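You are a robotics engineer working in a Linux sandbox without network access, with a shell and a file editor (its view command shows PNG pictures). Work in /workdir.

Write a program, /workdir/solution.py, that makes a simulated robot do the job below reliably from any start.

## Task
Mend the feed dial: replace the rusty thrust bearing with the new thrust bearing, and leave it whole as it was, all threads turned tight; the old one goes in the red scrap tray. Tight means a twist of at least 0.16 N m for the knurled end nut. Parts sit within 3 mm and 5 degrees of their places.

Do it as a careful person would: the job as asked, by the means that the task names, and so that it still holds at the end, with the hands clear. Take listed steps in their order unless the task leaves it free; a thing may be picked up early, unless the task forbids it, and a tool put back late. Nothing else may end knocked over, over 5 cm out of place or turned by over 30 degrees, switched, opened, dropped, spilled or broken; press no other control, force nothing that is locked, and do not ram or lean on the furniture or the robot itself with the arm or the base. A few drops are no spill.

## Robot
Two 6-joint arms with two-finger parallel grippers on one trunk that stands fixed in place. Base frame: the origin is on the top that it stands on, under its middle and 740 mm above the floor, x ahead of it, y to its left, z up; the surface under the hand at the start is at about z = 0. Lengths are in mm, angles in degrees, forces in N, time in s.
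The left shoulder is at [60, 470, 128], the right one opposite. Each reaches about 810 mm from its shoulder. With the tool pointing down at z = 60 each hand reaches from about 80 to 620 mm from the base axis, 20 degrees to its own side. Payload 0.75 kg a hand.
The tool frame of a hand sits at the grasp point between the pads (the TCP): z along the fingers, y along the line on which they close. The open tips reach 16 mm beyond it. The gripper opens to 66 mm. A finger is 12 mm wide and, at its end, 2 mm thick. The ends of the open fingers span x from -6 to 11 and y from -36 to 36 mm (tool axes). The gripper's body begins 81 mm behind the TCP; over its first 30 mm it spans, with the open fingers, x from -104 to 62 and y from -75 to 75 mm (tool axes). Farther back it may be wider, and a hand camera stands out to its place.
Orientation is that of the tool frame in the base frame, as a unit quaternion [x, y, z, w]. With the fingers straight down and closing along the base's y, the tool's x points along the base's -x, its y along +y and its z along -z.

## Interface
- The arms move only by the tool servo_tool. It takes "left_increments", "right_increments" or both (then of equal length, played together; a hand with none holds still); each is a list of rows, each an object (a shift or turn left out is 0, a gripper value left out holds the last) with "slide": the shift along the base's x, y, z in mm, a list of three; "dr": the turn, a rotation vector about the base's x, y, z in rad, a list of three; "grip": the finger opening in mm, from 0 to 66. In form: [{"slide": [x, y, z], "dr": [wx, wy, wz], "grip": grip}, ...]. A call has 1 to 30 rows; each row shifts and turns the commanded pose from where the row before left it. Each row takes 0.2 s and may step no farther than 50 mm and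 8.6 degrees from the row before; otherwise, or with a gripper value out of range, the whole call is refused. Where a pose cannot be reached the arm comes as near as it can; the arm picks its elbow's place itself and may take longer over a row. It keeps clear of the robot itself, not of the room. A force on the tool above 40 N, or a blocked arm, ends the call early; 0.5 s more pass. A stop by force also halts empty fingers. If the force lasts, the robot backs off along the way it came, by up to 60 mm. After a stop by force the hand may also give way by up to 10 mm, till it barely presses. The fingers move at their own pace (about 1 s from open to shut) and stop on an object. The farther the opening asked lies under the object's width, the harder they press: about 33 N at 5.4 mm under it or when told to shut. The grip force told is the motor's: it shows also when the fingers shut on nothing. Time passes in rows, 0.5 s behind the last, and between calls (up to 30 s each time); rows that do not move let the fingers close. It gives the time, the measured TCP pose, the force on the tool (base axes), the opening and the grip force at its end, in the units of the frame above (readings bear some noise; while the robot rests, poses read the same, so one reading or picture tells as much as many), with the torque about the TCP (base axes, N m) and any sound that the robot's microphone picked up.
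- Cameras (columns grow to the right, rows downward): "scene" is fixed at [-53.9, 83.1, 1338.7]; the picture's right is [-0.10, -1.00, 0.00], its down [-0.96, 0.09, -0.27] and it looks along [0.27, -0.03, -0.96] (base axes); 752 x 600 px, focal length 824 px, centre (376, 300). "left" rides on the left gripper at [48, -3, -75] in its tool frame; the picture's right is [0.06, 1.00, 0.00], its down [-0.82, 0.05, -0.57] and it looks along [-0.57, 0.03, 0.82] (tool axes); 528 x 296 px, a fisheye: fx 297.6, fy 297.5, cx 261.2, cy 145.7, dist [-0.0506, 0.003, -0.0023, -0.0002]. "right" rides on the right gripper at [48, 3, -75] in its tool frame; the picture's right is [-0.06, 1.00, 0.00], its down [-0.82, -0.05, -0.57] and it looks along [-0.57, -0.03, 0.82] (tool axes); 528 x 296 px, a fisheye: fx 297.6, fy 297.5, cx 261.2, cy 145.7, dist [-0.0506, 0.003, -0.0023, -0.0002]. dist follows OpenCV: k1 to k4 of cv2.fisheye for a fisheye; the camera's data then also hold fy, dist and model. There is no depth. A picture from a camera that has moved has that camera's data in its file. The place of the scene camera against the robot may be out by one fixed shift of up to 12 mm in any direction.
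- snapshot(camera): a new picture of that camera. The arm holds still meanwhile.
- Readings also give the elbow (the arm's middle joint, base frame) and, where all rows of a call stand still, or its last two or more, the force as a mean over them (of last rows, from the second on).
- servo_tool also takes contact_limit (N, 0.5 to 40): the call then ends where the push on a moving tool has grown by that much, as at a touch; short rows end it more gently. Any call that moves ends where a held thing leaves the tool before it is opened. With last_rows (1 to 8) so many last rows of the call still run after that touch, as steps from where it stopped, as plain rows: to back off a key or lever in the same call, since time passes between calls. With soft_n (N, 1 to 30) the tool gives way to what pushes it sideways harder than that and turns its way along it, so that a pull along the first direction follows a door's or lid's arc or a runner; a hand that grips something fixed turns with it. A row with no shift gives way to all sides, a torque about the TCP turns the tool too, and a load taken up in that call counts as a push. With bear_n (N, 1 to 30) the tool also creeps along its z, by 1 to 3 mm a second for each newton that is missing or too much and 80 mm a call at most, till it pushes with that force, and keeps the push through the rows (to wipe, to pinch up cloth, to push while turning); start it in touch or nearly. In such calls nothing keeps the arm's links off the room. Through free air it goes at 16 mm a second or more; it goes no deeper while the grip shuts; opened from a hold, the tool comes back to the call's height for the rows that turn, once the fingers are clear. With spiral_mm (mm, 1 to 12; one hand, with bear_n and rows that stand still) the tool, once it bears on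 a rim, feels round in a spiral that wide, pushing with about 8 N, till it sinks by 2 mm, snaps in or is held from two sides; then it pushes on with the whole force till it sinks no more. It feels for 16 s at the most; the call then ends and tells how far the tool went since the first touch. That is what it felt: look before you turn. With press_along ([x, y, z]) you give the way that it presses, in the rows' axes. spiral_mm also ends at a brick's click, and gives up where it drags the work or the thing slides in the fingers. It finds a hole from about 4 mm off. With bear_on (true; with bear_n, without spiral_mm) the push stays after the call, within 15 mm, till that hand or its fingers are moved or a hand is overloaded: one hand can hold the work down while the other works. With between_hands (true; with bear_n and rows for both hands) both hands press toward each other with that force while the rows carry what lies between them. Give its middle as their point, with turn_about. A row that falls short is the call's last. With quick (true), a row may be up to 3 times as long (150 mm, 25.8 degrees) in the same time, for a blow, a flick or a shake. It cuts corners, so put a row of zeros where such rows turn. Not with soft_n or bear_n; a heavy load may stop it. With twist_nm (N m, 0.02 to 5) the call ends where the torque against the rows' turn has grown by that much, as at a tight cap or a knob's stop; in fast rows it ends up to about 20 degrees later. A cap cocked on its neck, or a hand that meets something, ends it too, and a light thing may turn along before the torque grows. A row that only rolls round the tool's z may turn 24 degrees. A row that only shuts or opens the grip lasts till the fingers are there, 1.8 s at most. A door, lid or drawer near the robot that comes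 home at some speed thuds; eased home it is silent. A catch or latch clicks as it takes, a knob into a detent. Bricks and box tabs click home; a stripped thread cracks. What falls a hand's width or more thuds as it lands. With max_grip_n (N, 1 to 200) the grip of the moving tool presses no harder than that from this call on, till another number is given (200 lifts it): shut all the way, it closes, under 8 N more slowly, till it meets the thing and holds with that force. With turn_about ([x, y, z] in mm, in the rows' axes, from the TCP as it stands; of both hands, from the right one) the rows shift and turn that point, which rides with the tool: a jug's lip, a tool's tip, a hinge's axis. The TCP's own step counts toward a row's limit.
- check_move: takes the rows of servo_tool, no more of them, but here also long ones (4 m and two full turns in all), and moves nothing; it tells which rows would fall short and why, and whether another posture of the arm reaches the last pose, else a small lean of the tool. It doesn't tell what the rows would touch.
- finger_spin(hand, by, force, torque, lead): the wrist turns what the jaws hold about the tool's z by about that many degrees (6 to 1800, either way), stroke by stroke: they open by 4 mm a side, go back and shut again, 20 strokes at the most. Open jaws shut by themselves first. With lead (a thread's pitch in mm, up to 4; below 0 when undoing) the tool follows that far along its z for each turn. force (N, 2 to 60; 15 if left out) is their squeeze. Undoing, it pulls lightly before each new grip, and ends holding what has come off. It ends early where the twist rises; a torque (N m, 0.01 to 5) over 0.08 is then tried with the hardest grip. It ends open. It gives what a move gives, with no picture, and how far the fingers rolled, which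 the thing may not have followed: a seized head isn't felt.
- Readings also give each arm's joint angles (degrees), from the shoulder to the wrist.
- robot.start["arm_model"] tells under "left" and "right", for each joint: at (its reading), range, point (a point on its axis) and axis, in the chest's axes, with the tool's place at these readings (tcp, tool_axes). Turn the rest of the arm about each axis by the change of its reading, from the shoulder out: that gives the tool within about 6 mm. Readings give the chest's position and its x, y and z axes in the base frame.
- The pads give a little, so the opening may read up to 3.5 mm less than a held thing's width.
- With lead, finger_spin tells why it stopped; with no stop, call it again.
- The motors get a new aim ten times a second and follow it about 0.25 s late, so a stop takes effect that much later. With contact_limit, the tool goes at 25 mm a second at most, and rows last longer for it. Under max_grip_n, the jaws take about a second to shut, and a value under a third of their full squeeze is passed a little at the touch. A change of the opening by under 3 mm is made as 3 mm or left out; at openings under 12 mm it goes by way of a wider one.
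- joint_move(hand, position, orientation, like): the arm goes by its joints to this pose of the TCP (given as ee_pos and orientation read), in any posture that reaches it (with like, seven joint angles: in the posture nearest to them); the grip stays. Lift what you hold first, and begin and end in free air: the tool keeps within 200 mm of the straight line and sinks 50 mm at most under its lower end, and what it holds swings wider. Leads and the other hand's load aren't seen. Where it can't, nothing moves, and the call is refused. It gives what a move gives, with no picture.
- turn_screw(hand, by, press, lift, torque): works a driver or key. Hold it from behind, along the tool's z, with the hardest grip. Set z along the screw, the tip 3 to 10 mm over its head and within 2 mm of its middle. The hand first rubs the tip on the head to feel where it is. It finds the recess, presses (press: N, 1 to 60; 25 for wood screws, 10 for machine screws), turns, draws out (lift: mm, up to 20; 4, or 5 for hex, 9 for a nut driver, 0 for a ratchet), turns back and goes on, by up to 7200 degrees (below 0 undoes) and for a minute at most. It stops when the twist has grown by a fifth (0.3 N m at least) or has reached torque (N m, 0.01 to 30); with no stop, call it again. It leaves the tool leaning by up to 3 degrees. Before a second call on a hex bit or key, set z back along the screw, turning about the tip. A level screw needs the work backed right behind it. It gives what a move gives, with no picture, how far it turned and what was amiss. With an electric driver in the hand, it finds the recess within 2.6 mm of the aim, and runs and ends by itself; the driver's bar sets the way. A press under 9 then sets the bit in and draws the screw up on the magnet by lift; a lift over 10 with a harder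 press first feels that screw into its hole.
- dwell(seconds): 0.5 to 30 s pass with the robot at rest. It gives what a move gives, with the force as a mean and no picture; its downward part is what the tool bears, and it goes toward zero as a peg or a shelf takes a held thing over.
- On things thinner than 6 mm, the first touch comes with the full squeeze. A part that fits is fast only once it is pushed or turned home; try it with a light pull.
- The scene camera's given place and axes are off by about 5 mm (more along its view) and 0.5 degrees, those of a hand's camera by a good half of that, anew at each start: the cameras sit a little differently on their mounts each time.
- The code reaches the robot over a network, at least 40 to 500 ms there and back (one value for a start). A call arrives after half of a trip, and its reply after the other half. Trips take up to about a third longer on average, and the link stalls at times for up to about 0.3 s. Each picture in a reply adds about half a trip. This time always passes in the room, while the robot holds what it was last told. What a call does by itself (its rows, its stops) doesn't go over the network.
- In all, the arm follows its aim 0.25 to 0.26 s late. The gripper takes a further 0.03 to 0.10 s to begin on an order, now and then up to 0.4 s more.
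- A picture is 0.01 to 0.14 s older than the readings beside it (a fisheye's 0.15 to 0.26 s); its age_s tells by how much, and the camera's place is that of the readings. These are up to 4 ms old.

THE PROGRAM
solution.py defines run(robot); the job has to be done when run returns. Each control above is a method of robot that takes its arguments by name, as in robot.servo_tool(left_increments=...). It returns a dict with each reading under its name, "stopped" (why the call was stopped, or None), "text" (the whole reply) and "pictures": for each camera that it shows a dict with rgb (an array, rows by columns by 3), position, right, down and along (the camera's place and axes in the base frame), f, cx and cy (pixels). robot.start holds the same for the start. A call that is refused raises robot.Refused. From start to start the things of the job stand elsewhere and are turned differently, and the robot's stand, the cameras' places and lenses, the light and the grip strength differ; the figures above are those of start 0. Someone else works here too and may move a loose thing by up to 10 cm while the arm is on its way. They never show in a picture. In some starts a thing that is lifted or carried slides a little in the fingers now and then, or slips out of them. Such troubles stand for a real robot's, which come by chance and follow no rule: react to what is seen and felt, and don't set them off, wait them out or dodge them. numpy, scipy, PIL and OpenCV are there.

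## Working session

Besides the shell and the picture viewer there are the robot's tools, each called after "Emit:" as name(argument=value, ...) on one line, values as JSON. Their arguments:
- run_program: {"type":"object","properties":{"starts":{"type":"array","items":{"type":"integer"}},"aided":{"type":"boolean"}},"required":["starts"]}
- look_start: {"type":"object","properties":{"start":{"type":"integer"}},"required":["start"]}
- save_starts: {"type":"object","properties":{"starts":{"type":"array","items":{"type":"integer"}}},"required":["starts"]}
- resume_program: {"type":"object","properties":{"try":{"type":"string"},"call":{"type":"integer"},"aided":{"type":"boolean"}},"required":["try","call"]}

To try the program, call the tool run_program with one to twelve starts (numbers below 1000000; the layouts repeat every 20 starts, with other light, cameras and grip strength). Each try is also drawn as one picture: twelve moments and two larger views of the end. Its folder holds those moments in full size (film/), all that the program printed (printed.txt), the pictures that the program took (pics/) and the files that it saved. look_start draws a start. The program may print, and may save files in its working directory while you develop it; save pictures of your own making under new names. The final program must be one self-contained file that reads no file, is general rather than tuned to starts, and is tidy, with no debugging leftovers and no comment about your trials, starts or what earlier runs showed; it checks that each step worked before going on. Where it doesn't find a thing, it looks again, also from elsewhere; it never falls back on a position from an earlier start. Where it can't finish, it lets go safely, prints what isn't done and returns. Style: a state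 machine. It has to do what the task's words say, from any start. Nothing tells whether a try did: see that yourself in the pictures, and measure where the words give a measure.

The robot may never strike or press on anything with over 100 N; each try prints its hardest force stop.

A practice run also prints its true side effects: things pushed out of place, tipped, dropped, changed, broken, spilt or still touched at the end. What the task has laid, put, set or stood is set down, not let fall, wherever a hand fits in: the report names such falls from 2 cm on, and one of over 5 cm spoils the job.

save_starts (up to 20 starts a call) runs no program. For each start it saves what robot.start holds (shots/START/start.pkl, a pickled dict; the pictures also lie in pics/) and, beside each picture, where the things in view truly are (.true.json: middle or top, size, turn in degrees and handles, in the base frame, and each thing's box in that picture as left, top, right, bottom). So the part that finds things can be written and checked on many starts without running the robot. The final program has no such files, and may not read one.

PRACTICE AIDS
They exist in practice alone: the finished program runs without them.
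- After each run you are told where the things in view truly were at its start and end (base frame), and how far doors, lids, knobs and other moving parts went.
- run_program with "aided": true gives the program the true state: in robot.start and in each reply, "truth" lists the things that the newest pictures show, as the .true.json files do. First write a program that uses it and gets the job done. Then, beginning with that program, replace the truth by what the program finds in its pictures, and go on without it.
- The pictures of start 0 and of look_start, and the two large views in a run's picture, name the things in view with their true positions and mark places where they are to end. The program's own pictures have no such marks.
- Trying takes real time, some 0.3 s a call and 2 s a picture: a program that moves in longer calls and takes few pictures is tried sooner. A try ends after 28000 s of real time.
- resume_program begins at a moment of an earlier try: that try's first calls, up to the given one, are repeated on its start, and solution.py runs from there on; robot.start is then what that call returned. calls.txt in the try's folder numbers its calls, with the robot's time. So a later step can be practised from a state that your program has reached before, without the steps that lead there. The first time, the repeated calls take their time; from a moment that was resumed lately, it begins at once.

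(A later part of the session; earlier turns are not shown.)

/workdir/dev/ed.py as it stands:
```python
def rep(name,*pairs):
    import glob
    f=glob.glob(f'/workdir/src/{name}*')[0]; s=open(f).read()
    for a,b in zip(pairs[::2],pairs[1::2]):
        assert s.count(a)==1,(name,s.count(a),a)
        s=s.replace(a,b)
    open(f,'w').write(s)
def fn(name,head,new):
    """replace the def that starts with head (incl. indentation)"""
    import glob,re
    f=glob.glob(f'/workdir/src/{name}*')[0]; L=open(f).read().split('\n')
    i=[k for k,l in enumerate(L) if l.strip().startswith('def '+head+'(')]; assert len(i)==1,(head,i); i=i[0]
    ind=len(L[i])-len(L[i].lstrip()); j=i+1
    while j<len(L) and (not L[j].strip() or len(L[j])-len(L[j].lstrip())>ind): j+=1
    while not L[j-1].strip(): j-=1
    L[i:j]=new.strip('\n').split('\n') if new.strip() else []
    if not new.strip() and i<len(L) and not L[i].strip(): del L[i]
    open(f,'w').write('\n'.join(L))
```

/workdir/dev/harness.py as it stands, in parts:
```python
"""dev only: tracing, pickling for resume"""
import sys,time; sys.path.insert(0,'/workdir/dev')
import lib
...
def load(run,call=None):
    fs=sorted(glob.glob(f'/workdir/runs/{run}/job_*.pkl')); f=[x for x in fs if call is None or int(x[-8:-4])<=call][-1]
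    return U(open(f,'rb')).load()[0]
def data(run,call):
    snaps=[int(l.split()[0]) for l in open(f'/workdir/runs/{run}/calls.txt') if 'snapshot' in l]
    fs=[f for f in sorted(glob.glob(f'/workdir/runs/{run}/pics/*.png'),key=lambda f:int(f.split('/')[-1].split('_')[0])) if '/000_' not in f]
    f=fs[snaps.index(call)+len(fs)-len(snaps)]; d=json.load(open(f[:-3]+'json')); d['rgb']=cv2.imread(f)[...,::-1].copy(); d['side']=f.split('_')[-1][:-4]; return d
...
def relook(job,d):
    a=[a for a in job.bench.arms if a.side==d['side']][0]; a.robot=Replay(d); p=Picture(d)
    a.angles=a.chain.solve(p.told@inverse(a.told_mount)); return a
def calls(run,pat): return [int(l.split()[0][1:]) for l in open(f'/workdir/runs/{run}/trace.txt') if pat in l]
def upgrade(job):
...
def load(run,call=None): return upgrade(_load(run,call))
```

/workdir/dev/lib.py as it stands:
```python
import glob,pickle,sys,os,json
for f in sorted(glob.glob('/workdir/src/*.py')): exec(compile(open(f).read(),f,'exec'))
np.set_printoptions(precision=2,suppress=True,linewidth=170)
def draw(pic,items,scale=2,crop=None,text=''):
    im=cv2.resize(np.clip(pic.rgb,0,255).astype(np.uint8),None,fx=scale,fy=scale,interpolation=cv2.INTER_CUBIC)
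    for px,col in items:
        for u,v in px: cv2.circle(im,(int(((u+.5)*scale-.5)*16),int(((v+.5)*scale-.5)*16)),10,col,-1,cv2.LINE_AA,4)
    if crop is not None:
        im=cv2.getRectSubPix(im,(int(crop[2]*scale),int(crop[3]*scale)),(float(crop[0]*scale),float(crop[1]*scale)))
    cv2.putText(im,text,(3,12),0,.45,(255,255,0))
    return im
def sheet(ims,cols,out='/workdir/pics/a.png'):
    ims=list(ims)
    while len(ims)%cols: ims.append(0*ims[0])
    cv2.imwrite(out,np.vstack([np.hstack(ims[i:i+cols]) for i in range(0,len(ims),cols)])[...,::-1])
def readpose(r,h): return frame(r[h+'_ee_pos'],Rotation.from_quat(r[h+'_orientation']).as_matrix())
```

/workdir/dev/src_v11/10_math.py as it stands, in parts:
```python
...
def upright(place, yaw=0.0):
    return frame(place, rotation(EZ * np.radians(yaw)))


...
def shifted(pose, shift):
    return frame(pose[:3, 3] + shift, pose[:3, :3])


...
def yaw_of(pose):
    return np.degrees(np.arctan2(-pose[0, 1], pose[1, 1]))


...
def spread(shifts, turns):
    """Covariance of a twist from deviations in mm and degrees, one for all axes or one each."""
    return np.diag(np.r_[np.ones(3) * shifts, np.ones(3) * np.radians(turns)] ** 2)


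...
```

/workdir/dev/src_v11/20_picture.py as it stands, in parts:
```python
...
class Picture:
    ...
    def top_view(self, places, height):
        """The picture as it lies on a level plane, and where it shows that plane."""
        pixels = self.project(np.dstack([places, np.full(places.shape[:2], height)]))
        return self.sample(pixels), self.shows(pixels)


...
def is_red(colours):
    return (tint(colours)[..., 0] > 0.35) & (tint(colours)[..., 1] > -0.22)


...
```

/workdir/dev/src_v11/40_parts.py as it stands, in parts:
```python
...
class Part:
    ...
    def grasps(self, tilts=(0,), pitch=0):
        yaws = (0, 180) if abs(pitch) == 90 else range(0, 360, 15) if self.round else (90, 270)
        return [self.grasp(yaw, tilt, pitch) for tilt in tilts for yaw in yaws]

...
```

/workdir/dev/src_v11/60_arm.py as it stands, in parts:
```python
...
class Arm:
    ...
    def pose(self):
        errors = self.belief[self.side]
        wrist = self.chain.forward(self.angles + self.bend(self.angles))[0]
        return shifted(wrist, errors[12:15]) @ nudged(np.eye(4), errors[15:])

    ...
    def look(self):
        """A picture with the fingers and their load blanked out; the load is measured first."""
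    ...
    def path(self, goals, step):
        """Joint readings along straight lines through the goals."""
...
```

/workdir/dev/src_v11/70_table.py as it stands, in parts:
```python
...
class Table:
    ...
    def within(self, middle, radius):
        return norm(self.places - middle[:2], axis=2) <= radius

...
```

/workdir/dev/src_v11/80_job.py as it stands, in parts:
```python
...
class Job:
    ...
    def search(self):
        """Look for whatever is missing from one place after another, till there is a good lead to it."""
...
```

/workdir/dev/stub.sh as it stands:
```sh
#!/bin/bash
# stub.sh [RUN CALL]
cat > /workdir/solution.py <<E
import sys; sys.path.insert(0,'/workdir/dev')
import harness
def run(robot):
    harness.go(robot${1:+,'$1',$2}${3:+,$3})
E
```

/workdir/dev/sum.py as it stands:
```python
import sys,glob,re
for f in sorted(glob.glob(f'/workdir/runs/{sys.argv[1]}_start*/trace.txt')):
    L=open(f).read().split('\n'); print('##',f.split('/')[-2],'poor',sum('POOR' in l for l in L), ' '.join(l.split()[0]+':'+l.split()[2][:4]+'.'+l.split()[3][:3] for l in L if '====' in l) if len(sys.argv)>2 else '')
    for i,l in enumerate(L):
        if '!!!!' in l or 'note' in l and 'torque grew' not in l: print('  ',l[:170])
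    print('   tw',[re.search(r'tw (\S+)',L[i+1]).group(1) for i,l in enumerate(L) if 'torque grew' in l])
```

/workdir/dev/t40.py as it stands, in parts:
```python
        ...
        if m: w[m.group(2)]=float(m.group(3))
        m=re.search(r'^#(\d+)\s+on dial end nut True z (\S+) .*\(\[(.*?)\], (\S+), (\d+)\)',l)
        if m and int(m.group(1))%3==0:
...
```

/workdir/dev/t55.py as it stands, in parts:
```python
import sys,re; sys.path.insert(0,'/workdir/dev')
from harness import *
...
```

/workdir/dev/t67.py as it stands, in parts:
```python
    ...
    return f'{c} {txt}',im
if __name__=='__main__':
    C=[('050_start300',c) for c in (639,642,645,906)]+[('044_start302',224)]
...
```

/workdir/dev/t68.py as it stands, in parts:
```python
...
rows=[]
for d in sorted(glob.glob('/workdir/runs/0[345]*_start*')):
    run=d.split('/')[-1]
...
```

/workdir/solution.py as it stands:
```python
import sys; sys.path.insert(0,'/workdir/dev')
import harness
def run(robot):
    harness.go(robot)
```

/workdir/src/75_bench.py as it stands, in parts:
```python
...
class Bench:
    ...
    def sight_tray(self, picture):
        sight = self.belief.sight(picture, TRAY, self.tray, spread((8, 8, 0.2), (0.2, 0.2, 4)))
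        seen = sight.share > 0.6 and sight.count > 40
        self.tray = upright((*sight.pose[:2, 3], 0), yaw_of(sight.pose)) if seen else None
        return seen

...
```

```bash
cd /workdir && python - <<'E'
import sys; sys.path.insert(0,'dev')
from ed import *
rep('75',"""        sight = self.belief.sight(picture, TRAY, self.tray, spread((8, 8, 0.2), (0.2, 0.2, 4)))
""","""        doubt = spread((8, 8, 0.2), (0.2, 0.2, 4))
        sight = max((self.belief.sight(picture, TRAY, self.tray @ upright(0, turn), doubt)
                     for turn in range(-90, 90, 10)), key=merit)
""")
rep('40',"""        yaws = (0, 180) if abs(pitch) == 90 else range(0, 360, 15) if self.round else (90, 270)
""","""        step = 22.5 if self.keeps_yaw else 15  # between these yaws the pads would turn a knurled rim a little
        yaws = (0, 180) if abs(pitch) == 90 else np.arange(0, 360, step) if self.round else (90, 270)
""")
E
cat > dev/t70.py <<'E'
"""offline: sight_tray from perturbed guesses"""
import sys,re; sys.path.insert(0,'/workdir/dev')
from harness import *
from multiprocessing import Pool
cv2.setNumThreads(1)
def one(c):
    run,call=c; rng=np.random.default_rng(call)
    try: job=load(run,call-1); b=job.bench; d=data(run,call); a=relook(job,d); pic=a.look()
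    except Exception as e: return c,repr(e)
    m=[l for l in open(f'runs/{run}/trace.txt') if l.startswith(f'#{call} ') and ' tray True' in l][0]
    was=np.array(re.search(r'\[(.*?)\]',m)[1].split(),float)
    t0=b.tray; out=[]
    for k in range(5):
        b.tray=t0 if k==0 else shifted(t0,np.r_[rng.uniform(-14,14,2),0])@upright(0,rng.uniform(-40,40))
        out.append(round(norm(b.tray[:2,3]-was)) if b.sight_tray(pic) else None)
    far=[]
    for k in range(3):
        a_=rng.uniform(0,6.28); b.tray=shifted(t0,rng.uniform(45,100)*np.r_[np.cos(a_),np.sin(a_),0])
        far.append(round(norm(b.tray[:2,3]-was)) if b.sight_tray(pic) else None)
    return c,out,far
if __name__=='__main__':
    C=[(d.split('/')[-1],c) for d in sorted(glob.glob('runs/0[345]*_start*')) if os.path.exists(d+'/trace.txt') for c in calls(d.split('/')[-1],' tray True')]
    for r in Pool(4).imap(one,C[-36:]): print(*r)
E
sed -i 's/^import sys,re;/import sys,re,os;/' dev/t70.py; time python dev/t70.py
```

```text
('037_start309', 280) IndexError('list index out of range')
('038_start310', 315) [0, 9, 9, 4, 2] [None, None, None]
('038_start311', 305) [0, 3, 3, 4, 3] [34, None, None]
('038_start312', 307) [0, 2, 2, 3, 4] [39, 126, None]
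('038_start313', 298) [0, 0, 1, 3, 3] [None, None, None]
('038_start316', 321) [2, 2, 2, 3, 3] [None, 101, None]
('038_start318', 316) [5, 6, 3, 7, 3] [None, None, None]
('040_start107', 311) [0, 3, 2, None, 10] [65, 70, None]
('040_start124', 300) [2, 3, 10, 0, 0] [None, None, None]
('040_start300', 318) [0, 4, 2, 4, 1] [None, None, None]
('040_start301', 331) [3, 2, 0, 3, 3] [53, None, 52]
('040_start303', 300) [3, 4, 14, 3, 0] [None, None, None]
('040_start308', 347) [0, 0, 2, 0, 12] [81, 87, None]
('040_start313', 270) [2, 3, 8, 1, 8] [None, None, None]
('040_start317', 294) [2, 2, 2, 4, 1] [None, None, 81]
('040_start320', 321) [0, 16, 1, 1, 18] [None, None, None]
('040_start325', 300) [3, 0, 3, 0, 2] [None, None, 44]
('042_start310', 613) [0, 0, 0, 0, 3] [None, None, None]
('042_start319', 387) [0, 4, 3, 5, 1] [None, None, None]
('043_start304', 603) [0, 0, 3, 3, 0] [None, None, None]
('045_start311', 759) [0, 10, 7, 3, 3] [None, None, None]
('046_start302', 364) [0, 12, 13, 2, 2] [None, 28, None]
('047_start307', 448) [3, 14, 3, 12, 3] [None, None, None]
('050_start300', 311) [2, 3, 2, 2, 3] [50, None, None]
('050_start301', 355) [0, 3, 0, 1, 1] [None, None, 62]
('050_start309', 266) [2, 2, 1, 16, 0] [97, None, None]
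('050_start312', 310) [0, 2, 2, 2, 16] [None, None, None]
('050_start314', 357) [2, 2, 3, 2, 0] [None, None, None]
('050_start316', 347) [0, 3, 15, 2, 4] [None, None, None]
('050_start318', 362) [17, 18, 7, 17, 0] [None, None, None]
('050_start322', 312) [0, 0, 15, 15, 1] [None, None, None]
('052_start329', 325) [0, 0, 2, 1, 3] [None, None, None]
('052_start330', 330) [0, 4, None, 12, 6] [None, None, 67]
('052_start335', 262) [3, 3, 3, 0, 8] [None, None, None]
('052_start336', 357) [3, 3, 2, 3, 0] [None, None, None]
('052_start339', 384) [0, 0, 0, 3, 0] [None, None, None]
real	4m53.820s
user	9m30.726s
sys	0m8.714s
```

```bash
cd /workdir && sed -n 1,110p src/20_picture.py && python - <<'E'
import sys; sys.path.insert(0,'dev')
from ed import *
fn('75','sight_tray','''    def sight_tray(self, picture):
        """Measure the tray from above by its rim, which has to enclose what is red there."""
        table, doubt = self.table, spread((8, 8, 0.2), (0.2, 0.2, 4))
        colours, shown = picture.top_view(table.places, TRAY_RIM)
        red = is_red(colours) & shown & table.within(self.tray[:3, 3], TRAY_SIDES[0])

        def overlap(sight):
            inside = shown & table.inside(sight.pose, TRAY_SIDES / 2)
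            return (inside & red).sum() / ((inside | red).sum() + 1)

        sight = max((self.belief.sight(picture, TRAY, self.tray @ upright(0, turn), doubt)
                     for turn in range(-40, 41, 10)), key=lambda sight: overlap(sight) + sight.share / 4)
        self.dbg = (overlap(sight), sight.share, sight.count)
        seen = sight.share > 0.6 and sight.count > 40 and overlap(sight) > 0.0
        self.tray = upright((*sight.pose[:2, 3], 0), yaw_of(sight.pose)) if seen else None
        return seen
''')
E
sed -i 's/out.append(round(norm(b.tray\[:2,3\]-was)) if b.sight_tray(pic) else None)/out.append((round(norm(b.tray[:2,3]-was)) if b.sight_tray(pic) else None,round(100*b.dbg[0])))/; s/far.append(round(norm(b.tray\[:2,3\]-was)) if b.sight_tray(pic) else None)/far.append((round(norm(b.tray[:2,3]-was)) if b.sight_tray(pic) else None,round(100*b.dbg[0])))/' dev/t70.py; time python dev/t70.py
```

```text
# ---------------------------------------------------------------------------
# Pictures, and fitting the outline of a known shape to their edges
# ---------------------------------------------------------------------------
class Picture:
    """One camera picture. `pose` is the best knowledge of where the camera was."""

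    def __init__(self, data):
        self.rgb = data["rgb"].astype(np.float32)
        self.size = np.array(self.rgb.shape[1::-1])
        self.focal = np.array([data["f"], data.get("fy", data["f"])])
        self.centre = np.array([data["cx"], data["cy"]])
        self.dist = data["dist"] if data.get("model") == "fisheye" else None
        axes = np.array([data["right"], data["down"], data["along"]]).T
        self.told = frame(data["position"], Rotation.from_matrix(axes).as_matrix())
        self.pose = self.told
        self.side = self.slopes = None
        self.hidden = np.zeros(self.rgb.shape[:2], np.uint8)
        self.smooth = cv2.GaussianBlur(self.rgb, (0, 0), 0.7)

    def _bend(self, angle):
        return angle * np.polyval([*self.dist[::-1], 1], angle ** 2)

    def lens(self, points):
        """Pixels of points given in the camera's frame."""
        side, depth = points[..., :2], points[..., 2:]
        if self.dist is None:
            return self.centre + self.focal * side / np.maximum(depth, 1.0)
        angle = np.arctan2(norm(side, axis=-1, keepdims=True), depth)
        return self.centre + self.focal * unit(side) * self._bend(np.minimum(angle, 1.45))

    def project(self, points):
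        return self.lens(carry(inverse(self.pose), points))

    def rays(self, pixels):
        """Directions of pixels in the base frame."""
        side = (np.asarray(pixels, float) - self.centre) / self.focal
        bent = norm(side, axis=-1, keepdims=True)
        angle = np.arctan(bent) if self.dist is None else bent
        for _ in range(0 if self.dist is None else 8):
            angle = angle + bent - self._bend(angle)
        rays = np.concatenate([unit(side) * np.sin(angle), np.cos(angle)], -1)
        return rays @ self.pose[:3, :3].T

    def shows(self, pixels, margin=2):
        inside = np.all((pixels >= margin) & (pixels <= self.size - 1 - margin), axis=-1)
        cells = np.clip(np.rint(pixels), 0, self.size - 1).astype(int)
        return inside & (self.hidden[cells[..., 1], cells[..., 0]] == 0)

    def sample(self, pixels, image=None):
        image = self.smooth if image is None else image
        flat = np.asarray(pixels, np.float32).reshape(-1, 2)
        count = len(flat)
        grid = np.resize(flat, (count // 1024 + 1, 1024, 2))
        values = cv2.remap(image, grid, None, cv2.INTER_LINEAR, borderMode=cv2.BORDER_REPLICATE)
        return values.reshape(-1, *image.shape[2:])[:count].reshape(pixels.shape[:-1] + image.shape[2:])

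    def hide(self, corners):
        """Blank out a convex body, with a small margin."""
        points = np.linspace(*np.broadcast_arrays(corners[:, None], corners[None]), 6)
        hull = cv2.convexHull(np.rint(self.project(points.reshape(-1, 3))).astype(np.int32))
        cv2.fillConvexPoly(self.hidden, hull, 1)
        cv2.polylines(self.hidden, [hull], True, 1, 4)

    def top_view(self, places, height):
        """The picture as it lies on a level plane, and where it shows that plane."""
        pixels = self.project(np.dstack([places, np.full(places.shape[:2], height)]))
        return self.sample(pixels), self.shows(pixels)


def grain(image, shown, blur):
    """Direction of the edges as a doubled angle, of length near 1 on clear ones."""
    along_u = cv2.Sobel(image, cv2.CV_32F, 1, 0, scale=1 / 8)
    along_v = cv2.Sobel(image, cv2.CV_32F, 0, 1, scale=1 / 8)
    uu, vv, uv = ((a * b).sum(2) for a, b in ((along_u, along_u), (along_v, along_v), (along_u, along_v)))
    field = np.dstack([uu - vv, 2 * uv]) / (uu + vv + 30.0)[..., None]
    return cv2.GaussianBlur(field * shown[..., None], (0, 0), blur)


def doubled(normals):
    return np.c_[normals[:, 0] ** 2 - normals[:, 1] ** 2, 2 * normals[:, 0] * normals[:, 1]]


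class Shape:
    """Edges and solids of a rigid thing in its own frame.

    rings (x, y, z, radius) are level circles; walls (x, y, radius, foot, top) are
    upright cylinders that show an outline; lines (from, to, facing) are straight
    edges, seen only from the side they face, or from all sides if that is zero;
    solids (x, y, radius, foot, top) are cylinders that hide what lies behind them.
    """

    def __init__(self, rings=(), walls=(), lines=(), solids=()):
        self.rings, self.walls, self.lines, self.solids = map(list, (rings, walls, lines, solids))

    def __add__(self, other):
        return Shape(self.rings + other.rings, self.walls + other.walls,
                     self.lines + other.lines, self.solids + other.solids)

    def at(self, pose):
        """The same shape, carried to an upright pose."""
        def moved(cylinders):
            return [(*carry(pose, (x, y, 0))[:2], radius, foot + pose[2, 3], top + pose[2, 3])
                    for x, y, radius, foot, top in cylinders]
        return Shape([(*carry(pose, ring[:3]), ring[3]) for ring in self.rings], moved(self.walls),
                     [(*carry(pose, line[:2]), pose[:3, :3] @ line[2]) for line in self.lines],
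                     moved(self.solids))

    def edges(self, eye, pitch):
        """Points along all edges as seen from eye, with their directions."""
        points, tangents = [np.zeros((0, 3))], [np.zeros((0, 3))]
('037_start309', 280) IndexError('list index out of range')
('038_start310', 315) [(0, 90), (9, 90), (9, 90), (4, 89), (2, 90)] [(None, 23), (None, 10), (None, 20)]
('038_start311', 305) [(0, 96), (3, 92), (2, 96), (3, 92), (3, 91)] [(None, 48), (None, 28), (None, 56)]
('038_start312', 307) [(0, 98), (2, 97), (2, 94), (3, 97), (4, 95)] [(None, 72), (126, 1), (None, 46)]
('038_start313', 298) [(0, 93), (0, 93), (1, 92), (3, 91), (3, 91)] [(None, 39), (None, 40), (None, 2)]
('038_start316', 321) [(0, 91), (0, 91), (2, 90), (3, 89), (3, 90)] [(None, 32), (101, 2), (None, 31)]
('038_start318', 316) [(0, 92), (6, 90), (3, 92), (7, 92), (3, 92)] [(None, 30), (None, 24), (None, 69)]
('040_start107', 311) [(0, 95), (3, 96), (2, 92), (None, 88), (10, 95)] [(65, 25), (70, 26), (None, 0)]
('040_start124', 300) [(0, 93), (0, 93), (10, 92), (0, 92), (0, 93)] [(None, 1), (None, 57), (None, 86)]
('040_start300', 318) [(0, 97), (4, 93), (2, 98), (4, 93), (1, 97)] [(None, 38), (None, 33), (None, 64)]
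('040_start301', 331) [(0, 98), (0, 97), (0, 97), (3, 96), (0, 98)] [(53, 34), (None, 26), (52, 34)]
('040_start303', 300) [(0, 98), (3, 93), (11, 94), (2, 97), (0, 98)] [(None, 1), (None, 71), (None, 77)]
('040_start308', 347) [(0, 94), (0, 94), (3, 94), (0, 94), (None, 90)] [(83, 0), (87, 0), (None, 31)]
('040_start313', 270) [(0, 94), (5, 94), (8, 92), (6, 93), (8, 92)] [(None, 57), (None, 43), (None, 63)]
('040_start317', 294) [(2, 95), (2, 97), (2, 96), (4, 93), (1, 94)] [(None, 34), (None, 45), (60, 28)]
('040_start320', 321) [(0, 96), (13, 91), (1, 95), (1, 94), (13, 89)] [(None, 2), (None, 16), (None, 26)]
('040_start325', 300) [(3, 98), (0, 95), (3, 97), (0, 96), (2, 98)] [(None, 1), (None, 58), (44, 91)]
('042_start310', 613) [(0, 91), (0, 91), (0, 91), (0, 91), (3, 92)] [(None, 39), (None, 19), (None, 38)]
('042_start319', 387) [(0, 93), (4, 96), (3, 93), (1, 96), (1, 91)] [(None, 28), (None, 18), (None, 33)]
('043_start304', 603) [(0, 65), (0, 65), (3, 65), (3, 65), (0, 65)] [(None, 36), (None, 61), (None, 50)]
('045_start311', 759) [(0, 93), (10, 92), (7, 93), (3, 91), (0, 93)] [(None, 82), (None, 53), (None, 40)]
('046_start302', 364) [(0, 96), (12, 91), (13, 92), (2, 96), (2, 96)] [(None, 45), (28, 89), (None, 14)]
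('047_start307', 448) [(3, 98), (14, 94), (3, 96), (12, 94), (3, 96)] [(None, 31), (None, 10), (None, 33)]
('050_start300', 311) [(2, 97), (3, 98), (2, 96), (2, 95), (3, 98)] [(None, 77), (None, 40), (None, 18)]
('050_start301', 355) [(0, 95), (3, 96), (0, 95), (1, 96), (1, 94)] [(None, 31), (None, 5), (55, 35)]
('050_start309', 266) [(0, 98), (2, 96), (1, 98), (16, 95), (0, 98)] [(97, 0), (None, 62), (None, 48)]
('050_start312', 310) [(0, 95), (2, 95), (2, 93), (2, 97), (16, 90)] [(None, 81), (None, 80), (None, 63)]
('050_start314', 357) [(2, 97), (2, 96), (3, 93), (2, 96), (0, 95)] [(None, 41), (None, 26), (None, 32)]
('050_start316', 347) [(0, 94), (3, 93), (15, 89), (2, 93), (4, 90)] [(None, 0), (None, 0), (None, 36)]
('050_start318', 362) [(0, 93), (8, 93), (7, 93), (3, 93), (0, 93)] [(None, 59), (None, 68), (None, 43)]
('050_start322', 312) [(0, 94), (0, 94), (15, 88), (15, 88), (1, 94)] [(None, 80), (None, 42), (None, 22)]
('052_start329', 325) [(0, 97), (0, 97), (2, 96), (1, 97), (0, 96)] [(None, 38), (None, 35), (None, 41)]
('052_start330', 330) [(0, 91), (4, 90), (None, 91), (12, 92), (6, 92)] [(None, 34), (None, 28), (None, 30)]
('052_start335', 262) [(3, 91), (3, 91), (3, 90), (0, 91), (8, 90)] [(None, 60), (None, 0), (None, 81)]
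('052_start336', 357) [(3, 93), (3, 93), (2, 91), (3, 93), (0, 89)] [(None, 32), (None, 21), (None, 35)]
('052_start339', 384) [(0, 96), (0, 96), (0, 91), (3, 96), (0, 96)] [(None, 35), (None, 87), (None, 33)]
real	2m22.592s
user	4m37.424s
sys	0m4.293s
```

```bash
cd /workdir && python - <<'E'
import sys; sys.path.insert(0,'dev')
from ed import *
rep('75',"        self.dbg = (overlap(sight), sight.share, sight.count)\n","","overlap(sight) > 0.0","overlap(sight) > 0.55")
E
grep -n "dbg" src/*; dev/stub.sh; cat dev/drop2.py
```

```text
"""dev only: let two parts fall once, on some carry"""
import harness
from harness import *
def go(robot,**k):
    rng=np.random.default_rng(); play=Arm.play; carries=Counter()
    names=['crank']*(rng.random()<.7)+list(rng.permutation(['end nut','lock ring','drum','rusty bearing','new bearing']))
    due={n:(1 if 'bearing' in n else int(rng.integers(1,3))) for n in names[:2]}; print('due',due)
    def p(a,rows,**s):
        way=np.cumsum([r.get('slide',[0,0,0]) for r in rows],0)
        if a.load and norm(way[-1][:2])>100:
            carries[a.load.name]+=1
            if carries[a.load.name]==due.get(a.load.name):
                i=int(rng.integers(1,max(2,min(len(rows),28)-1))); rows=[dict(r) for r in rows[:i+2]]; rows[min(i,len(rows)-1)]['grip']=min(66,a.width+12)
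                T('   DROP',a.load.name,'row',i,a.pose[:3,3]+way[i])
        return play(a,rows,**s)
    Arm.play=p
    harness.go(robot,stop=lambda j,s:any(n>6 and st.name=='SEARCH' for (st,_),n in j.visits.items()),**k)
```

Emit:
run_program(starts=[335,336,330,340,341,342,343,344], aided=true)

```text
start 335: the program ran to its end; ended at 1089 s after 693 calls; force stops 0; side effects: none; picture: runs/053_start335/film.png
truly, at the start (base frame, mm): new thrust bearing middle [269.0, 108.0, 6.0], turned 29.0 degrees; graduated drum middle [320.0, 20.0, 93.0], turned -90.0 degrees; black lock ring middle [320.0, 20.0, 110.0], turned -90.0 degrees; ball crank middle [320.0, 14.0, 143.0], turned -90.0 degrees; knurled end nut middle [320.0, 20.0, 144.0], turned -90.0 degrees; rusty thrust bearing middle [320.0, 20.0, 76.0], turned -90.0 degrees; red scrap tray top [395.0, 181.0, 4.0], turned 69.0 degrees; red scrap tray middle [395.0, 181.0, 13.0], turned -111.0 degrees; blue twist drill middle [250.0, 441.0, 30.0], turned -90.0 degrees; bronze reducing sleeve middle [388.0, 441.0, 30.0], turned -90.0 degrees; red bar stop middle [259.0, 497.0, 30.0], turned -90.0 degrees; feed dial leaflet middle [585.0, -29.0, 133.0], turned -89.0 degrees; bronze reducing sleeve middle [388.0, 497.0, 30.0], turned -90.0 degrees
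truly, at the end (base frame, mm): graduated drum middle [320.0, 20.0, 93.0], turned -89.0 degrees; black lock ring middle [320.0, 20.0, 110.0], turned -90.0 degrees; ball crank middle [320.0, 14.0, 143.0], turned -90.0 degrees; knurled end nut middle [320.0, 20.0, 144.0], turned -14.0 degrees; rusty thrust bearing middle [395.0, 182.0, 10.0], turned -45.0 degrees; red scrap tray top [395.0, 181.0, 4.0], turned 69.0 degrees; blue twist drill middle [250.0, 441.0, 30.0], turned -90.0 degrees; red bar stop middle [259.0, 497.0, 30.0], turned -90.0 degrees; bronze reducing sleeve middle [388.0, 441.0, 30.0], turned -90.0 degrees; bronze reducing sleeve middle [388.0, 497.0, 30.0], turned -90.0 degrees; tooling board middle [305.0, 525.0, 15.0], turned -90.0 degrees; bronze reducing sleeve middle [388.0, 553.0, 30.0], turned -90.0 degrees; red scrap tray middle [395.0, 181.0, 13.0], turned -111.0 degrees
UNSCREW: the end nut sticks on the spindle
PARK: something is in the way under the crank
The feed dial has its new bearing, the nut is tight, and the old bearing is in the tray.
calls 693 clock 1088.7 cpu 90

start 336: the program ran to its end; ended at 1217 s after 706 calls; force stops 0; side effects: none; picture: runs/053_start336/film.png
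truly, at the start (base frame, mm): new thrust bearing middle [269.0, 3.0, 6.0], turned -60.0 degrees; graduated drum middle [370.0, -30.0, 93.0], turned -90.0 degrees; black lock ring middle [370.0, -30.0, 110.0], turned -90.0 degrees; ball crank middle [370.0, -36.0, 143.0], turned -90.0 degrees; knurled end nut middle [370.0, -30.0, 144.0], turned -90.0 degrees; red scrap tray top [323.0, 147.0, 4.0], turned -110.0 degrees; red scrap tray middle [323.0, 147.0, 13.0], turned 70.0 degrees; blue twist drill middle [300.0, 391.0, 30.0], turned -90.0 degrees; feed dial leaflet middle [604.0, 78.0, 133.0], turned -93.0 degrees; bronze reducing sleeve middle [438.0, 391.0, 30.0], turned -90.0 degrees; red bar stop middle [309.0, 447.0, 30.0], turned -90.0 degrees; bronze reducing sleeve middle [438.0, 447.0, 30.0], turned -90.0 degrees; tooling board middle [355.0, 475.0, 15.0], turned -90.0 degrees; green countersink middle [309.0, 503.0, 30.0], turned -90.0 degrees
truly, at the end (base frame, mm): new thrust bearing middle [370.0, -30.0, 76.0], turned -45.0 degrees; graduated drum middle [370.0, -30.0, 93.0], turned -90.0 degrees; black lock ring middle [370.0, -30.0, 110.0], turned -90.0 degrees; ball crank middle [370.0, -36.0, 143.0], turned -90.0 degrees; knurled end nut middle [370.0, -30.0, 144.0], turned 24.0 degrees; rusty thrust bearing middle [323.0, 148.0, 10.0], turned -37.0 degrees; red scrap tray top [323.0, 147.0, 4.0], turned -110.0 degrees; red bar stop middle [309.0, 447.0, 30.0], turned -90.0 degrees; blue twist drill middle [300.0, 391.0, 30.0], turned -90.0 degrees; green countersink middle [309.0, 503.0, 30.0], turned -90.0 degrees; tooling board middle [355.0, 475.0, 15.0], turned -90.0 degrees; bronze reducing sleeve middle [438.0, 447.0, 30.0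], turned -90.0 degrees; bronze reducing sleeve middle [438.0, 391.0, 30.0], turned -90.0 degrees; red scrap tray middle [323.0, 147.0, 13.0], turned 70.0 degrees
The feed dial has its new bearing, the nut is tight, and the old bearing is in the tray.
calls 706 clock 1216.7 cpu 71

start 330: the program ran to its end; ended at 929 s after 699 calls; force stops 0; side effects: none; picture: runs/053_start330/film.png
truly, at the start (base frame, mm): new thrust bearing middle [202.0, 66.0, 6.0], turned 152.0 degrees; graduated drum middle [320.0, -30.0, 93.0], turned -90.0 degrees; black lock ring middle [320.0, -30.0, 110.0], turned -90.0 degrees; ball crank middle [320.0, -36.0, 143.0], turned -90.0 degrees; knurled end nut middle [320.0, -30.0, 144.0], turned -90.0 degrees; rusty thrust bearing middle [320.0, -30.0, 76.0], turned -90.0 degrees; red scrap tray top [391.0, 215.0, 4.0], turned 98.0 degrees; feed dial leaflet middle [509.0, -136.0, 133.0], turned -81.0 degrees; red scrap tray middle [391.0, 215.0, 13.0], turned -82.0 degrees; blue twist drill middle [250.0, 391.0, 30.0], turned -90.0 degrees; bronze reducing sleeve middle [388.0, 391.0, 30.0], turned -90.0 degrees; red bar stop middle [259.0, 447.0, 30.0], turned -90.0 degrees; bronze reducing sleeve middle [388.0, 447.0, 30.0], turned -90.0 degrees
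truly, at the end (base frame, mm): new thrust bearing middle [320.0, -30.0, 76.0], turned 166.0 degrees; graduated drum middle [320.0, -30.0, 93.0], turned -90.0 degrees; black lock ring middle [320.0, -30.0, 110.0], turned -90.0 degrees; ball crank middle [320.0, -36.0, 143.0], turned -90.0 degrees; knurled end nut middle [320.0, -30.0, 144.0], turned 13.0 degrees; rusty thrust bearing middle [397.0, 218.0, 10.0], turned -15.0 degrees; red scrap tray top [391.0, 215.0, 4.0], turned 98.0 degrees; red bar stop middle [259.0, 447.0, 30.0], turned -90.0 degrees; blue twist drill middle [250.0, 391.0, 30.0], turned -90.0 degrees; green countersink middle [259.0, 503.0, 30.0], turned -90.0 degrees; yellow center drill middle [261.0, 559.0, 30.0], turned -90.0 degrees; tooling board middle [305.0, 475.0, 15.0], turned -90.0 degrees; bronze reducing sleeve middle [388.0, 447.0, 30.0], turned -90.0 degrees; bronze reducing sleeve middle [388.0, 391.0, 30.0], turned -90.0 degrees; bronze reducing sleeve middle [388.0, 503.0, 30.0], turned -90.0 degrees; red scrap tray middle [391.0, 215.0, 13.0], turned -82.0 degrees
The feed dial has its new bearing, the nut is tight, and the old bearing is in the tray.
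calls 699 clock 928.9 cpu 73

start 340: the program ran to its end; ended at 997 s after 704 calls; force stops 0; side effects: none; picture: runs/053_start340/film.png
truly, at the start (base frame, mm): new thrust bearing middle [262.0, -99.0, 6.0], turned 177.0 degrees; graduated drum middle [370.0, -30.0, 93.0], turned -90.0 degrees; black lock ring middle [370.0, -30.0, 110.0], turned -90.0 degrees; ball crank middle [370.0, -36.0, 143.0], turned -90.0 degrees; knurled end nut middle [370.0, -30.0, 144.0], turned -90.0 degrees; red scrap tray top [402.0, 232.0, 4.0], turned 7.0 degrees; red scrap tray middle [402.0, 232.0, 13.0], turned -173.0 degrees; feed dial leaflet middle [568.0, -98.0, 133.0], turned -103.0 degrees; blue twist drill middle [300.0, 391.0, 30.0], turned -90.0 degrees; bronze reducing sleeve middle [438.0, 391.0, 30.0], turned -90.0 degrees
truly, at the end (base frame, mm): graduated drum middle [370.0, -30.0, 93.0], turned -90.0 degrees; black lock ring middle [370.0, -30.0, 110.0], turned -90.0 degrees; ball crank middle [370.0, -36.0, 143.0], turned -89.0 degrees; knurled end nut middle [370.0, -30.0, 144.0], turned 130.0 degrees; rusty thrust bearing middle [396.0, 226.0, 10.0], turned -91.0 degrees; red scrap tray top [402.0, 232.0, 4.0], turned 7.0 degrees; red bar stop middle [309.0, 447.0, 30.0], turned -90.0 degrees; blue twist drill middle [300.0, 391.0, 30.0], turned -90.0 degrees; green countersink middle [309.0, 503.0, 30.0], turned -90.0 degrees; yellow center drill middle [310.0, 559.0, 30.0], turned -90.0 degrees; tooling board middle [355.0, 475.0, 15.0], turned -90.0 degrees; bronze reducing sleeve middle [438.0, 447.0, 30.0], turned -90.0 degrees; bronze reducing sleeve middle [438.0, 391.0, 30.0], turned -90.0 degrees;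 bronze reducing sleeve middle [438.0, 559.0, 30.0], turned -90.0 degrees; red scrap tray middle [402.0, 232.0, 13.0], turned -173.0 degrees
The feed dial has its new bearing, the nut is tight, and the old bearing is in the tray.
calls 704 clock 997.2 cpu 78

start 341: the program ran to its end; ended at 970 s after 703 calls; force stops 0; side effects: none; picture: runs/053_start341/film.png
truly, at the start (base frame, mm): new thrust bearing middle [191.0, -11.0, 6.0], turned 87.0 degrees; graduated drum middle [370.0, -30.0, 93.0], turned -90.0 degrees; black lock ring middle [370.0, -30.0, 110.0], turned -90.0 degrees; ball crank middle [370.0, -36.0, 143.0], turned -90.0 degrees; knurled end nut middle [370.0, -30.0, 144.0], turned -90.0 degrees; red scrap tray top [359.0, 223.0, 4.0], turned 84.0 degrees; red scrap tray middle [359.0, 223.0, 13.0], turned -96.0 degrees; feed dial leaflet middle [588.0, -138.0, 133.0], turned -93.0 degrees; blue twist drill middle [300.0, 391.0, 30.0], turned -90.0 degrees; bronze reducing sleeve middle [438.0, 391.0, 30.0], turned -90.0 degrees; red bar stop middle [309.0, 447.0, 30.0], turned -90.0 degrees
truly, at the end (base frame, mm): graduated drum middle [370.0, -30.0, 93.0], turned -90.0 degrees; black lock ring middle [370.0, -30.0, 110.0], turned -90.0 degrees; ball crank middle [370.0, -36.0, 143.0], turned -90.0 degrees; knurled end nut middle [370.0, -30.0, 144.0], turned 11.0 degrees; rusty thrust bearing middle [357.0, 224.0, 10.0], turned 1.0 degrees; red scrap tray top [359.0, 223.0, 4.0], turned 84.0 degrees; red bar stop middle [309.0, 447.0, 30.0], turned -90.0 degrees; blue twist drill middle [300.0, 391.0, 30.0], turned -90.0 degrees; green countersink middle [309.0, 503.0, 30.0], turned -90.0 degrees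; yellow center drill middle [310.0, 559.0, 30.0], turned -90.0 degrees; tooling board middle [355.0, 475.0, 15.0], turned -90.0 degrees; bronze reducing sleeve middle [438.0, 447.0, 30.0], turned -90.0 degrees; bronze reducing sleeve middle [438.0, 391.0, 30.0], turned -90.0 degrees; bronze reducing sleeve middle [438.0, 503.0, 30.0], turned -90.0 degrees; bronze reducing sleeve middle [438.0, 559.0, 30.0], turned -90.0 degrees; red scrap tray middle [359.0, 223.0, 13.0], turned -96.0 degrees
The feed dial has its new bearing, the nut is tight, and the old bearing is in the tray.
calls 703 clock 969.8 cpu 73

start 342: the program ran to its end; ended at 1092 s after 686 calls; force stops 0; side effects: none; picture: runs/053_start342/film.png
truly, at the start (base frame, mm): new thrust bearing middle [170.0, -87.0, 6.0], turned -46.0 degrees; graduated drum middle [370.0, -130.0, 93.0], turned -90.0 degrees; black lock ring middle [370.0, -130.0, 110.0], turned -90.0 degrees; ball crank middle [370.0, -136.0, 143.0], turned -90.0 degrees; knurled end nut middle [370.0, -130.0, 144.0], turned -90.0 degrees; rusty thrust bearing middle [370.0, -130.0, 76.0], turned -90.0 degrees; red scrap tray top [388.0, 58.0, 4.0], turned 96.0 degrees; yellow center drill middle [310.0, 459.0, 30.0], turned -90.0 degrees; green countersink middle [309.0, 403.0, 30.0], turned -90.0 degrees; red bar stop middle [309.0, 347.0, 30.0], turned -90.0 degrees; bronze reducing sleeve middle [438.0, 459.0, 30.0], turned -90.0 degrees; bronze reducing sleeve middle [438.0, 403.0, 30.0], turned -90.0 degrees; tooling board middle [355.0, 375.0, 15.0], turned -90.0 degrees; blue twist drill middle [300.0, 291.0, 30.0], turned -90.0 degrees; bronze reducing sleeve middle [438.0, 347.0, 30.0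], turned -90.0 degrees; bronze reducing sleeve middle [438.0, 291.0, 30.0], turned -90.0 degrees
truly, at the end (base frame, mm): graduated drum middle [370.0, -130.0, 93.0], turned -90.0 degrees; black lock ring middle [370.0, -130.0, 110.0], turned -90.0 degrees; ball crank middle [370.0, -136.0, 143.0], turned -90.0 degrees; knurled end nut middle [370.0, -130.0, 144.0], turned 0.0 degrees; rusty thrust bearing middle [389.0, 60.0, 10.0], turned -30.0 degrees; red scrap tray top [388.0, 58.0, 4.0], turned 96.0 degrees; green countersink middle [309.0, 403.0, 30.0], turned -90.0 degrees; yellow center drill middle [310.0, 459.0, 30.0], turned -90.0 degrees; red bar stop middle [309.0, 347.0, 30.0], turned -90.0 degrees; blue twist drill middle [300.0, 291.0, 30.0], turned -90.0 degrees; tooling board middle [355.0, 375.0, 15.0], turned -90.0 degrees; bronze reducing sleeve middle [438.0, 459.0, 30.0], turned -90.0 degrees; bronze reducing sleeve middle [438.0, 403.0, 30.0], turned -90.0 degrees; bronze reducing sleeve middle [438.0, 347.0, 30.0], turned -90.0 degrees; bronze reducing sleeve middle [438.0, 291.0, 30.0], turned -90.0 degrees
The feed dial has its new bearing, the nut is tight, and the old bearing is in the tray.
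calls 686 clock 1091.9 cpu 72

start 343: the program ran to its end; ended at 1036 s after 682 calls; force stops 0; side effects: none; picture: runs/053_start343/film.png
truly, at the start (base frame, mm): new thrust bearing middle [378.0, -165.0, 6.0], turned -58.0 degrees; graduated drum middle [370.0, -30.0, 93.0], turned -90.0 degrees; black lock ring middle [370.0, -30.0, 110.0], turned -90.0 degrees; ball crank middle [370.0, -36.0, 143.0], turned -90.0 degrees; knurled end nut middle [370.0, -30.0, 144.0], turned -90.0 degrees; red scrap tray top [341.0, 164.0, 4.0], turned 71.0 degrees; red scrap tray middle [341.0, 164.0, 13.0], turned -109.0 degrees; feed dial leaflet middle [608.0, -132.0, 133.0], turned -88.0 degrees; blue twist drill middle [300.0, 391.0, 30.0], turned -90.0 degrees
truly, at the end (base frame, mm): new thrust bearing middle [370.0, -30.0, 76.0], turned -88.0 degrees; graduated drum middle [370.0, -30.0, 93.0], turned -91.0 degrees; black lock ring middle [370.0, -30.0, 110.0], turned -91.0 degrees; ball crank middle [370.0, -36.0, 143.0], turned -90.0 degrees; knurled end nut middle [370.0, -30.0, 144.0], turned -3.0 degrees; rusty thrust bearing middle [339.0, 165.0, 10.0], turned -31.0 degrees; red scrap tray top [341.0, 164.0, 4.0], turned 71.0 degrees; red bar stop middle [309.0, 447.0, 30.0], turned -90.0 degrees; blue twist drill middle [300.0, 391.0, 30.0], turned -90.0 degrees; tooling board middle [355.0, 475.0, 15.0], turned -90.0 degrees; bronze reducing sleeve middle [438.0, 447.0, 30.0], turned -90.0 degrees; bronze reducing sleeve middle [438.0, 391.0, 30.0], turned -90.0 degrees; red scrap tray middle [341.0, 164.0, 13.0], turned -109.0 degrees
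The feed dial has its new bearing, the nut is tight, and the old bearing is in the tray.
calls 682 clock 1036.0 cpu 71

start 344: the program ran to its end; ended at 940 s after 664 calls; force stops 0; side effects: none; picture: runs/053_start344/film.png
truly, at the start (base frame, mm): new thrust bearing middle [109.0, 45.0, 6.0], turned 63.0 degrees; graduated drum middle [320.0, -80.0, 93.0], turned -90.0 degrees; black lock ring middle [320.0, -80.0, 110.0], turned -90.0 degrees; ball crank middle [320.0, -86.0, 143.0], turned -90.0 degrees; knurled end nut middle [320.0, -80.0, 144.0], turned -90.0 degrees; red scrap tray top [341.0, 100.0, 4.0], turned 80.0 degrees; red scrap tray middle [341.0, 100.0, 13.0], turned -100.0 degrees; blue twist drill middle [250.0, 341.0, 30.0], turned -90.0 degrees; feed dial leaflet middle [598.0, -126.0, 133.0], turned -89.0 degrees; bronze reducing sleeve middle [388.0, 341.0, 30.0], turned -90.0 degrees; red bar stop middle [259.0, 397.0, 30.0], turned -90.0 degrees
truly, at the end (base frame, mm): graduated drum middle [320.0, -80.0, 93.0], turned -90.0 degrees; black lock ring middle [320.0, -80.0, 110.0], turned -94.0 degrees; ball crank middle [320.0, -86.0, 143.0], turned -90.0 degrees; knurled end nut middle [320.0, -80.0, 144.0], turned -7.0 degrees; rusty thrust bearing middle [338.0, 101.0, 10.0], turned -15.0 degrees; red scrap tray top [341.0, 100.0, 4.0], turned 80.0 degrees; green countersink middle [259.0, 453.0, 30.0], turned -90.0 degrees; red bar stop middle [259.0, 397.0, 30.0], turned -90.0 degrees; yellow center drill middle [260.0, 509.0, 30.0], turned -90.0 degrees; blue twist drill middle [250.0, 341.0, 30.0], turned -90.0 degrees; tooling board middle [305.0, 425.0, 15.0], turned -90.0 degrees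; bronze reducing sleeve middle [388.0, 453.0, 30.0], turned -90.0 degrees; bronze reducing sleeve middle [388.0, 397.0, 30.0], turned -90.0 degrees; bronze reducing sleeve middle [388.0, 509.0, 30.0], turned -90.0 degrees; bronze reducing sleeve middle [388.0, 341.0, 30.0], turned -90.0 degrees
The feed dial has its new bearing, the nut is tight, and the old bearing is in the tray.
calls 664 clock 939.7 cpu 76
```

```bash
cd /workdir && python dev/sum.py 053; sed -i "s#runs/0\[345\]\*_start\*#runs/'+sys.argv[1]+'_start*#" dev/t68.py; python dev/t68.py 053; grep "lock ring" runs/053_start344/trace.txt | sed -e 's/  */ /g' | cut -c1-170; grep -n "====\|!!!!" runs/053_start335/trace.txt | head -16
```

```text
## 053_start330 poor 17 
   tw ['0.36', '0.20']
## 053_start335 poor 7 
   #116 !!!! Setback('the end nut sticks on the spindle')
   #187 !!!! Setback('something is in the way under the crank')
   tw ['0.36', '0.13']
## 053_start336 poor 5 
   tw ['0.35', '0.37']
## 053_start340 poor 18 
   #198    note None ['right hand out of reach, approached as far as the arm can: row 3 (row 3: the arm is stretched; short by 4.0 mm and 4.0 degrees)']
   #451    note None ['right hand out of reach, approached as far as the arm can: row 22 (row 22: the arm is stretched; short by 4.0 mm and 2.0 degrees)']
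   tw ['0.33', '0.26']
## 053_start341 poor 9 
   #380    note None ['the right tool went since the first touch: [1.7, 2.1, -62.0]']
   #622    note None ['right hand out of reach, approached as far as the arm can: row 5 (row 5: the arm is stretched; short by 2.0 mm and 12.0 degrees)']
   #630    note None ['right hand out of reach, approached as far as the arm can: row 13 (row 13: joint 6 at its end (1 is at the shoulder); short by 0.0 mm and 3.0 degrees)
   tw ['0.17', '0.15']
## 053_start342 poor 7 
   tw ['0.34', '0.30']
## 053_start343 poor 8 
   tw ['0.33', '0.39']
## 053_start344 poor 9 
   tw ['0.38', '0.35']
lock ring
  20 [0, 0]
  135 [0, 0, 0, 0, 0, 1, -1, 0, 0, 0, -1]
  155 [0, 0]
  160 [-4]
drum
  20 [0, 1]
  135 [0, 0, 0, 0, 0, -1, 0, 0, -1, 1]
  155 [-1, 0]
  160 [0, -1]
#170 ==== PULL_OFF lock ring t 261.3
#174 on dial lock ring True z 104.0 yaw 0.0 ([320.0, -80.0, 110.0], -90.0, 0)
#190 ==== PARK lock ring t 286.5
#193 load lock ring in hand [ 3.26 -0.05 20.19] tilt [-0.37 0.01] at [ 178.18 -114.15 61.33] yaw 12.4 true ([181.0, -115.0, 66.0], -78.0, 0)
#202 on table lock ring True pitch 0 [ 181.25 -105.98 0. ] 12.8 ([184.0, -107.0, 6.0], -78.0, 0)
#429 ==== PICK_UP lock ring t 606.1
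#433 on table lock ring True pitch 0 [ 180.36 -104.93 0. ] 12.8 ([184.0, -107.0, 6.0], -78.0, 0)
#436 on table lock ring True pitch 0 [ 180.19 -104.54 0. ] 12.8 ([184.0, -107.0, 6.0], -78.0, 0)
#441 on table lock ring True pitch 0 [ 180.19 -104.6 0. ] 12.8 ([184.0, -107.0, 6.0], -78.0, 0)
#443 ==== PUT_ON lock ring t 626.3
#446 load lock ring in hand [ 2.17 0.02 18.71] tilt [-0.12 0.1 ] at [271.38 -57.84 187.28] yaw 0.4 true ([274.0, -59.0, 194.0], -94.0, 1)
#449 load lock ring in hand [ 2.32 0.11 18.68] tilt [-0.07 0.11] at [362.32 -96.15 185.59] yaw 0.3 true ([365.0, -98.0, 194.0], -94.0, 0)
#454 load lock ring in hand [ 2.25 0.03 18.72] tilt [-0.07 0.11] at [316.75 -79.49 158.88] yaw 0.1 true ([320.0, -81.0, 166.0], -94.0, 1)
#475 on dial lock ring True z 104.0 yaw -0.0 ([320.0, -80.0, 110.0], -94.0, 0)
1:#0 ==== SURVEY None t 0.0
32:#14 ==== SEARCH None t 36.9
43:#17 ==== IDENTIFY new bearing t 46.9
50:#23 ==== UNSCREW end nut t 59.8
153:#116 !!!! Setback('the end nut sticks on the spindle')
154:#116 ==== RECOVER end nut t 208.4
158:#119 ==== INSPECT end nut t 212.2
185:#129 ==== UNSCREW end nut t 237.9
210:#149 ==== PARK end nut t 270.1
222:#159 ==== PULL_OFF crank t 284.0
247:#180 ==== PARK crank t 312.1
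255:#187 !!!! Setback('something is in the way under the crank')
256:#187 ==== RECOVER crank t 323.6
272:#202 ==== PARK crank t 345.9
285:#213 ==== INSPECT lock ring t 360.6
306:#223 ==== PULL_OFF lock ring t 378.1
```

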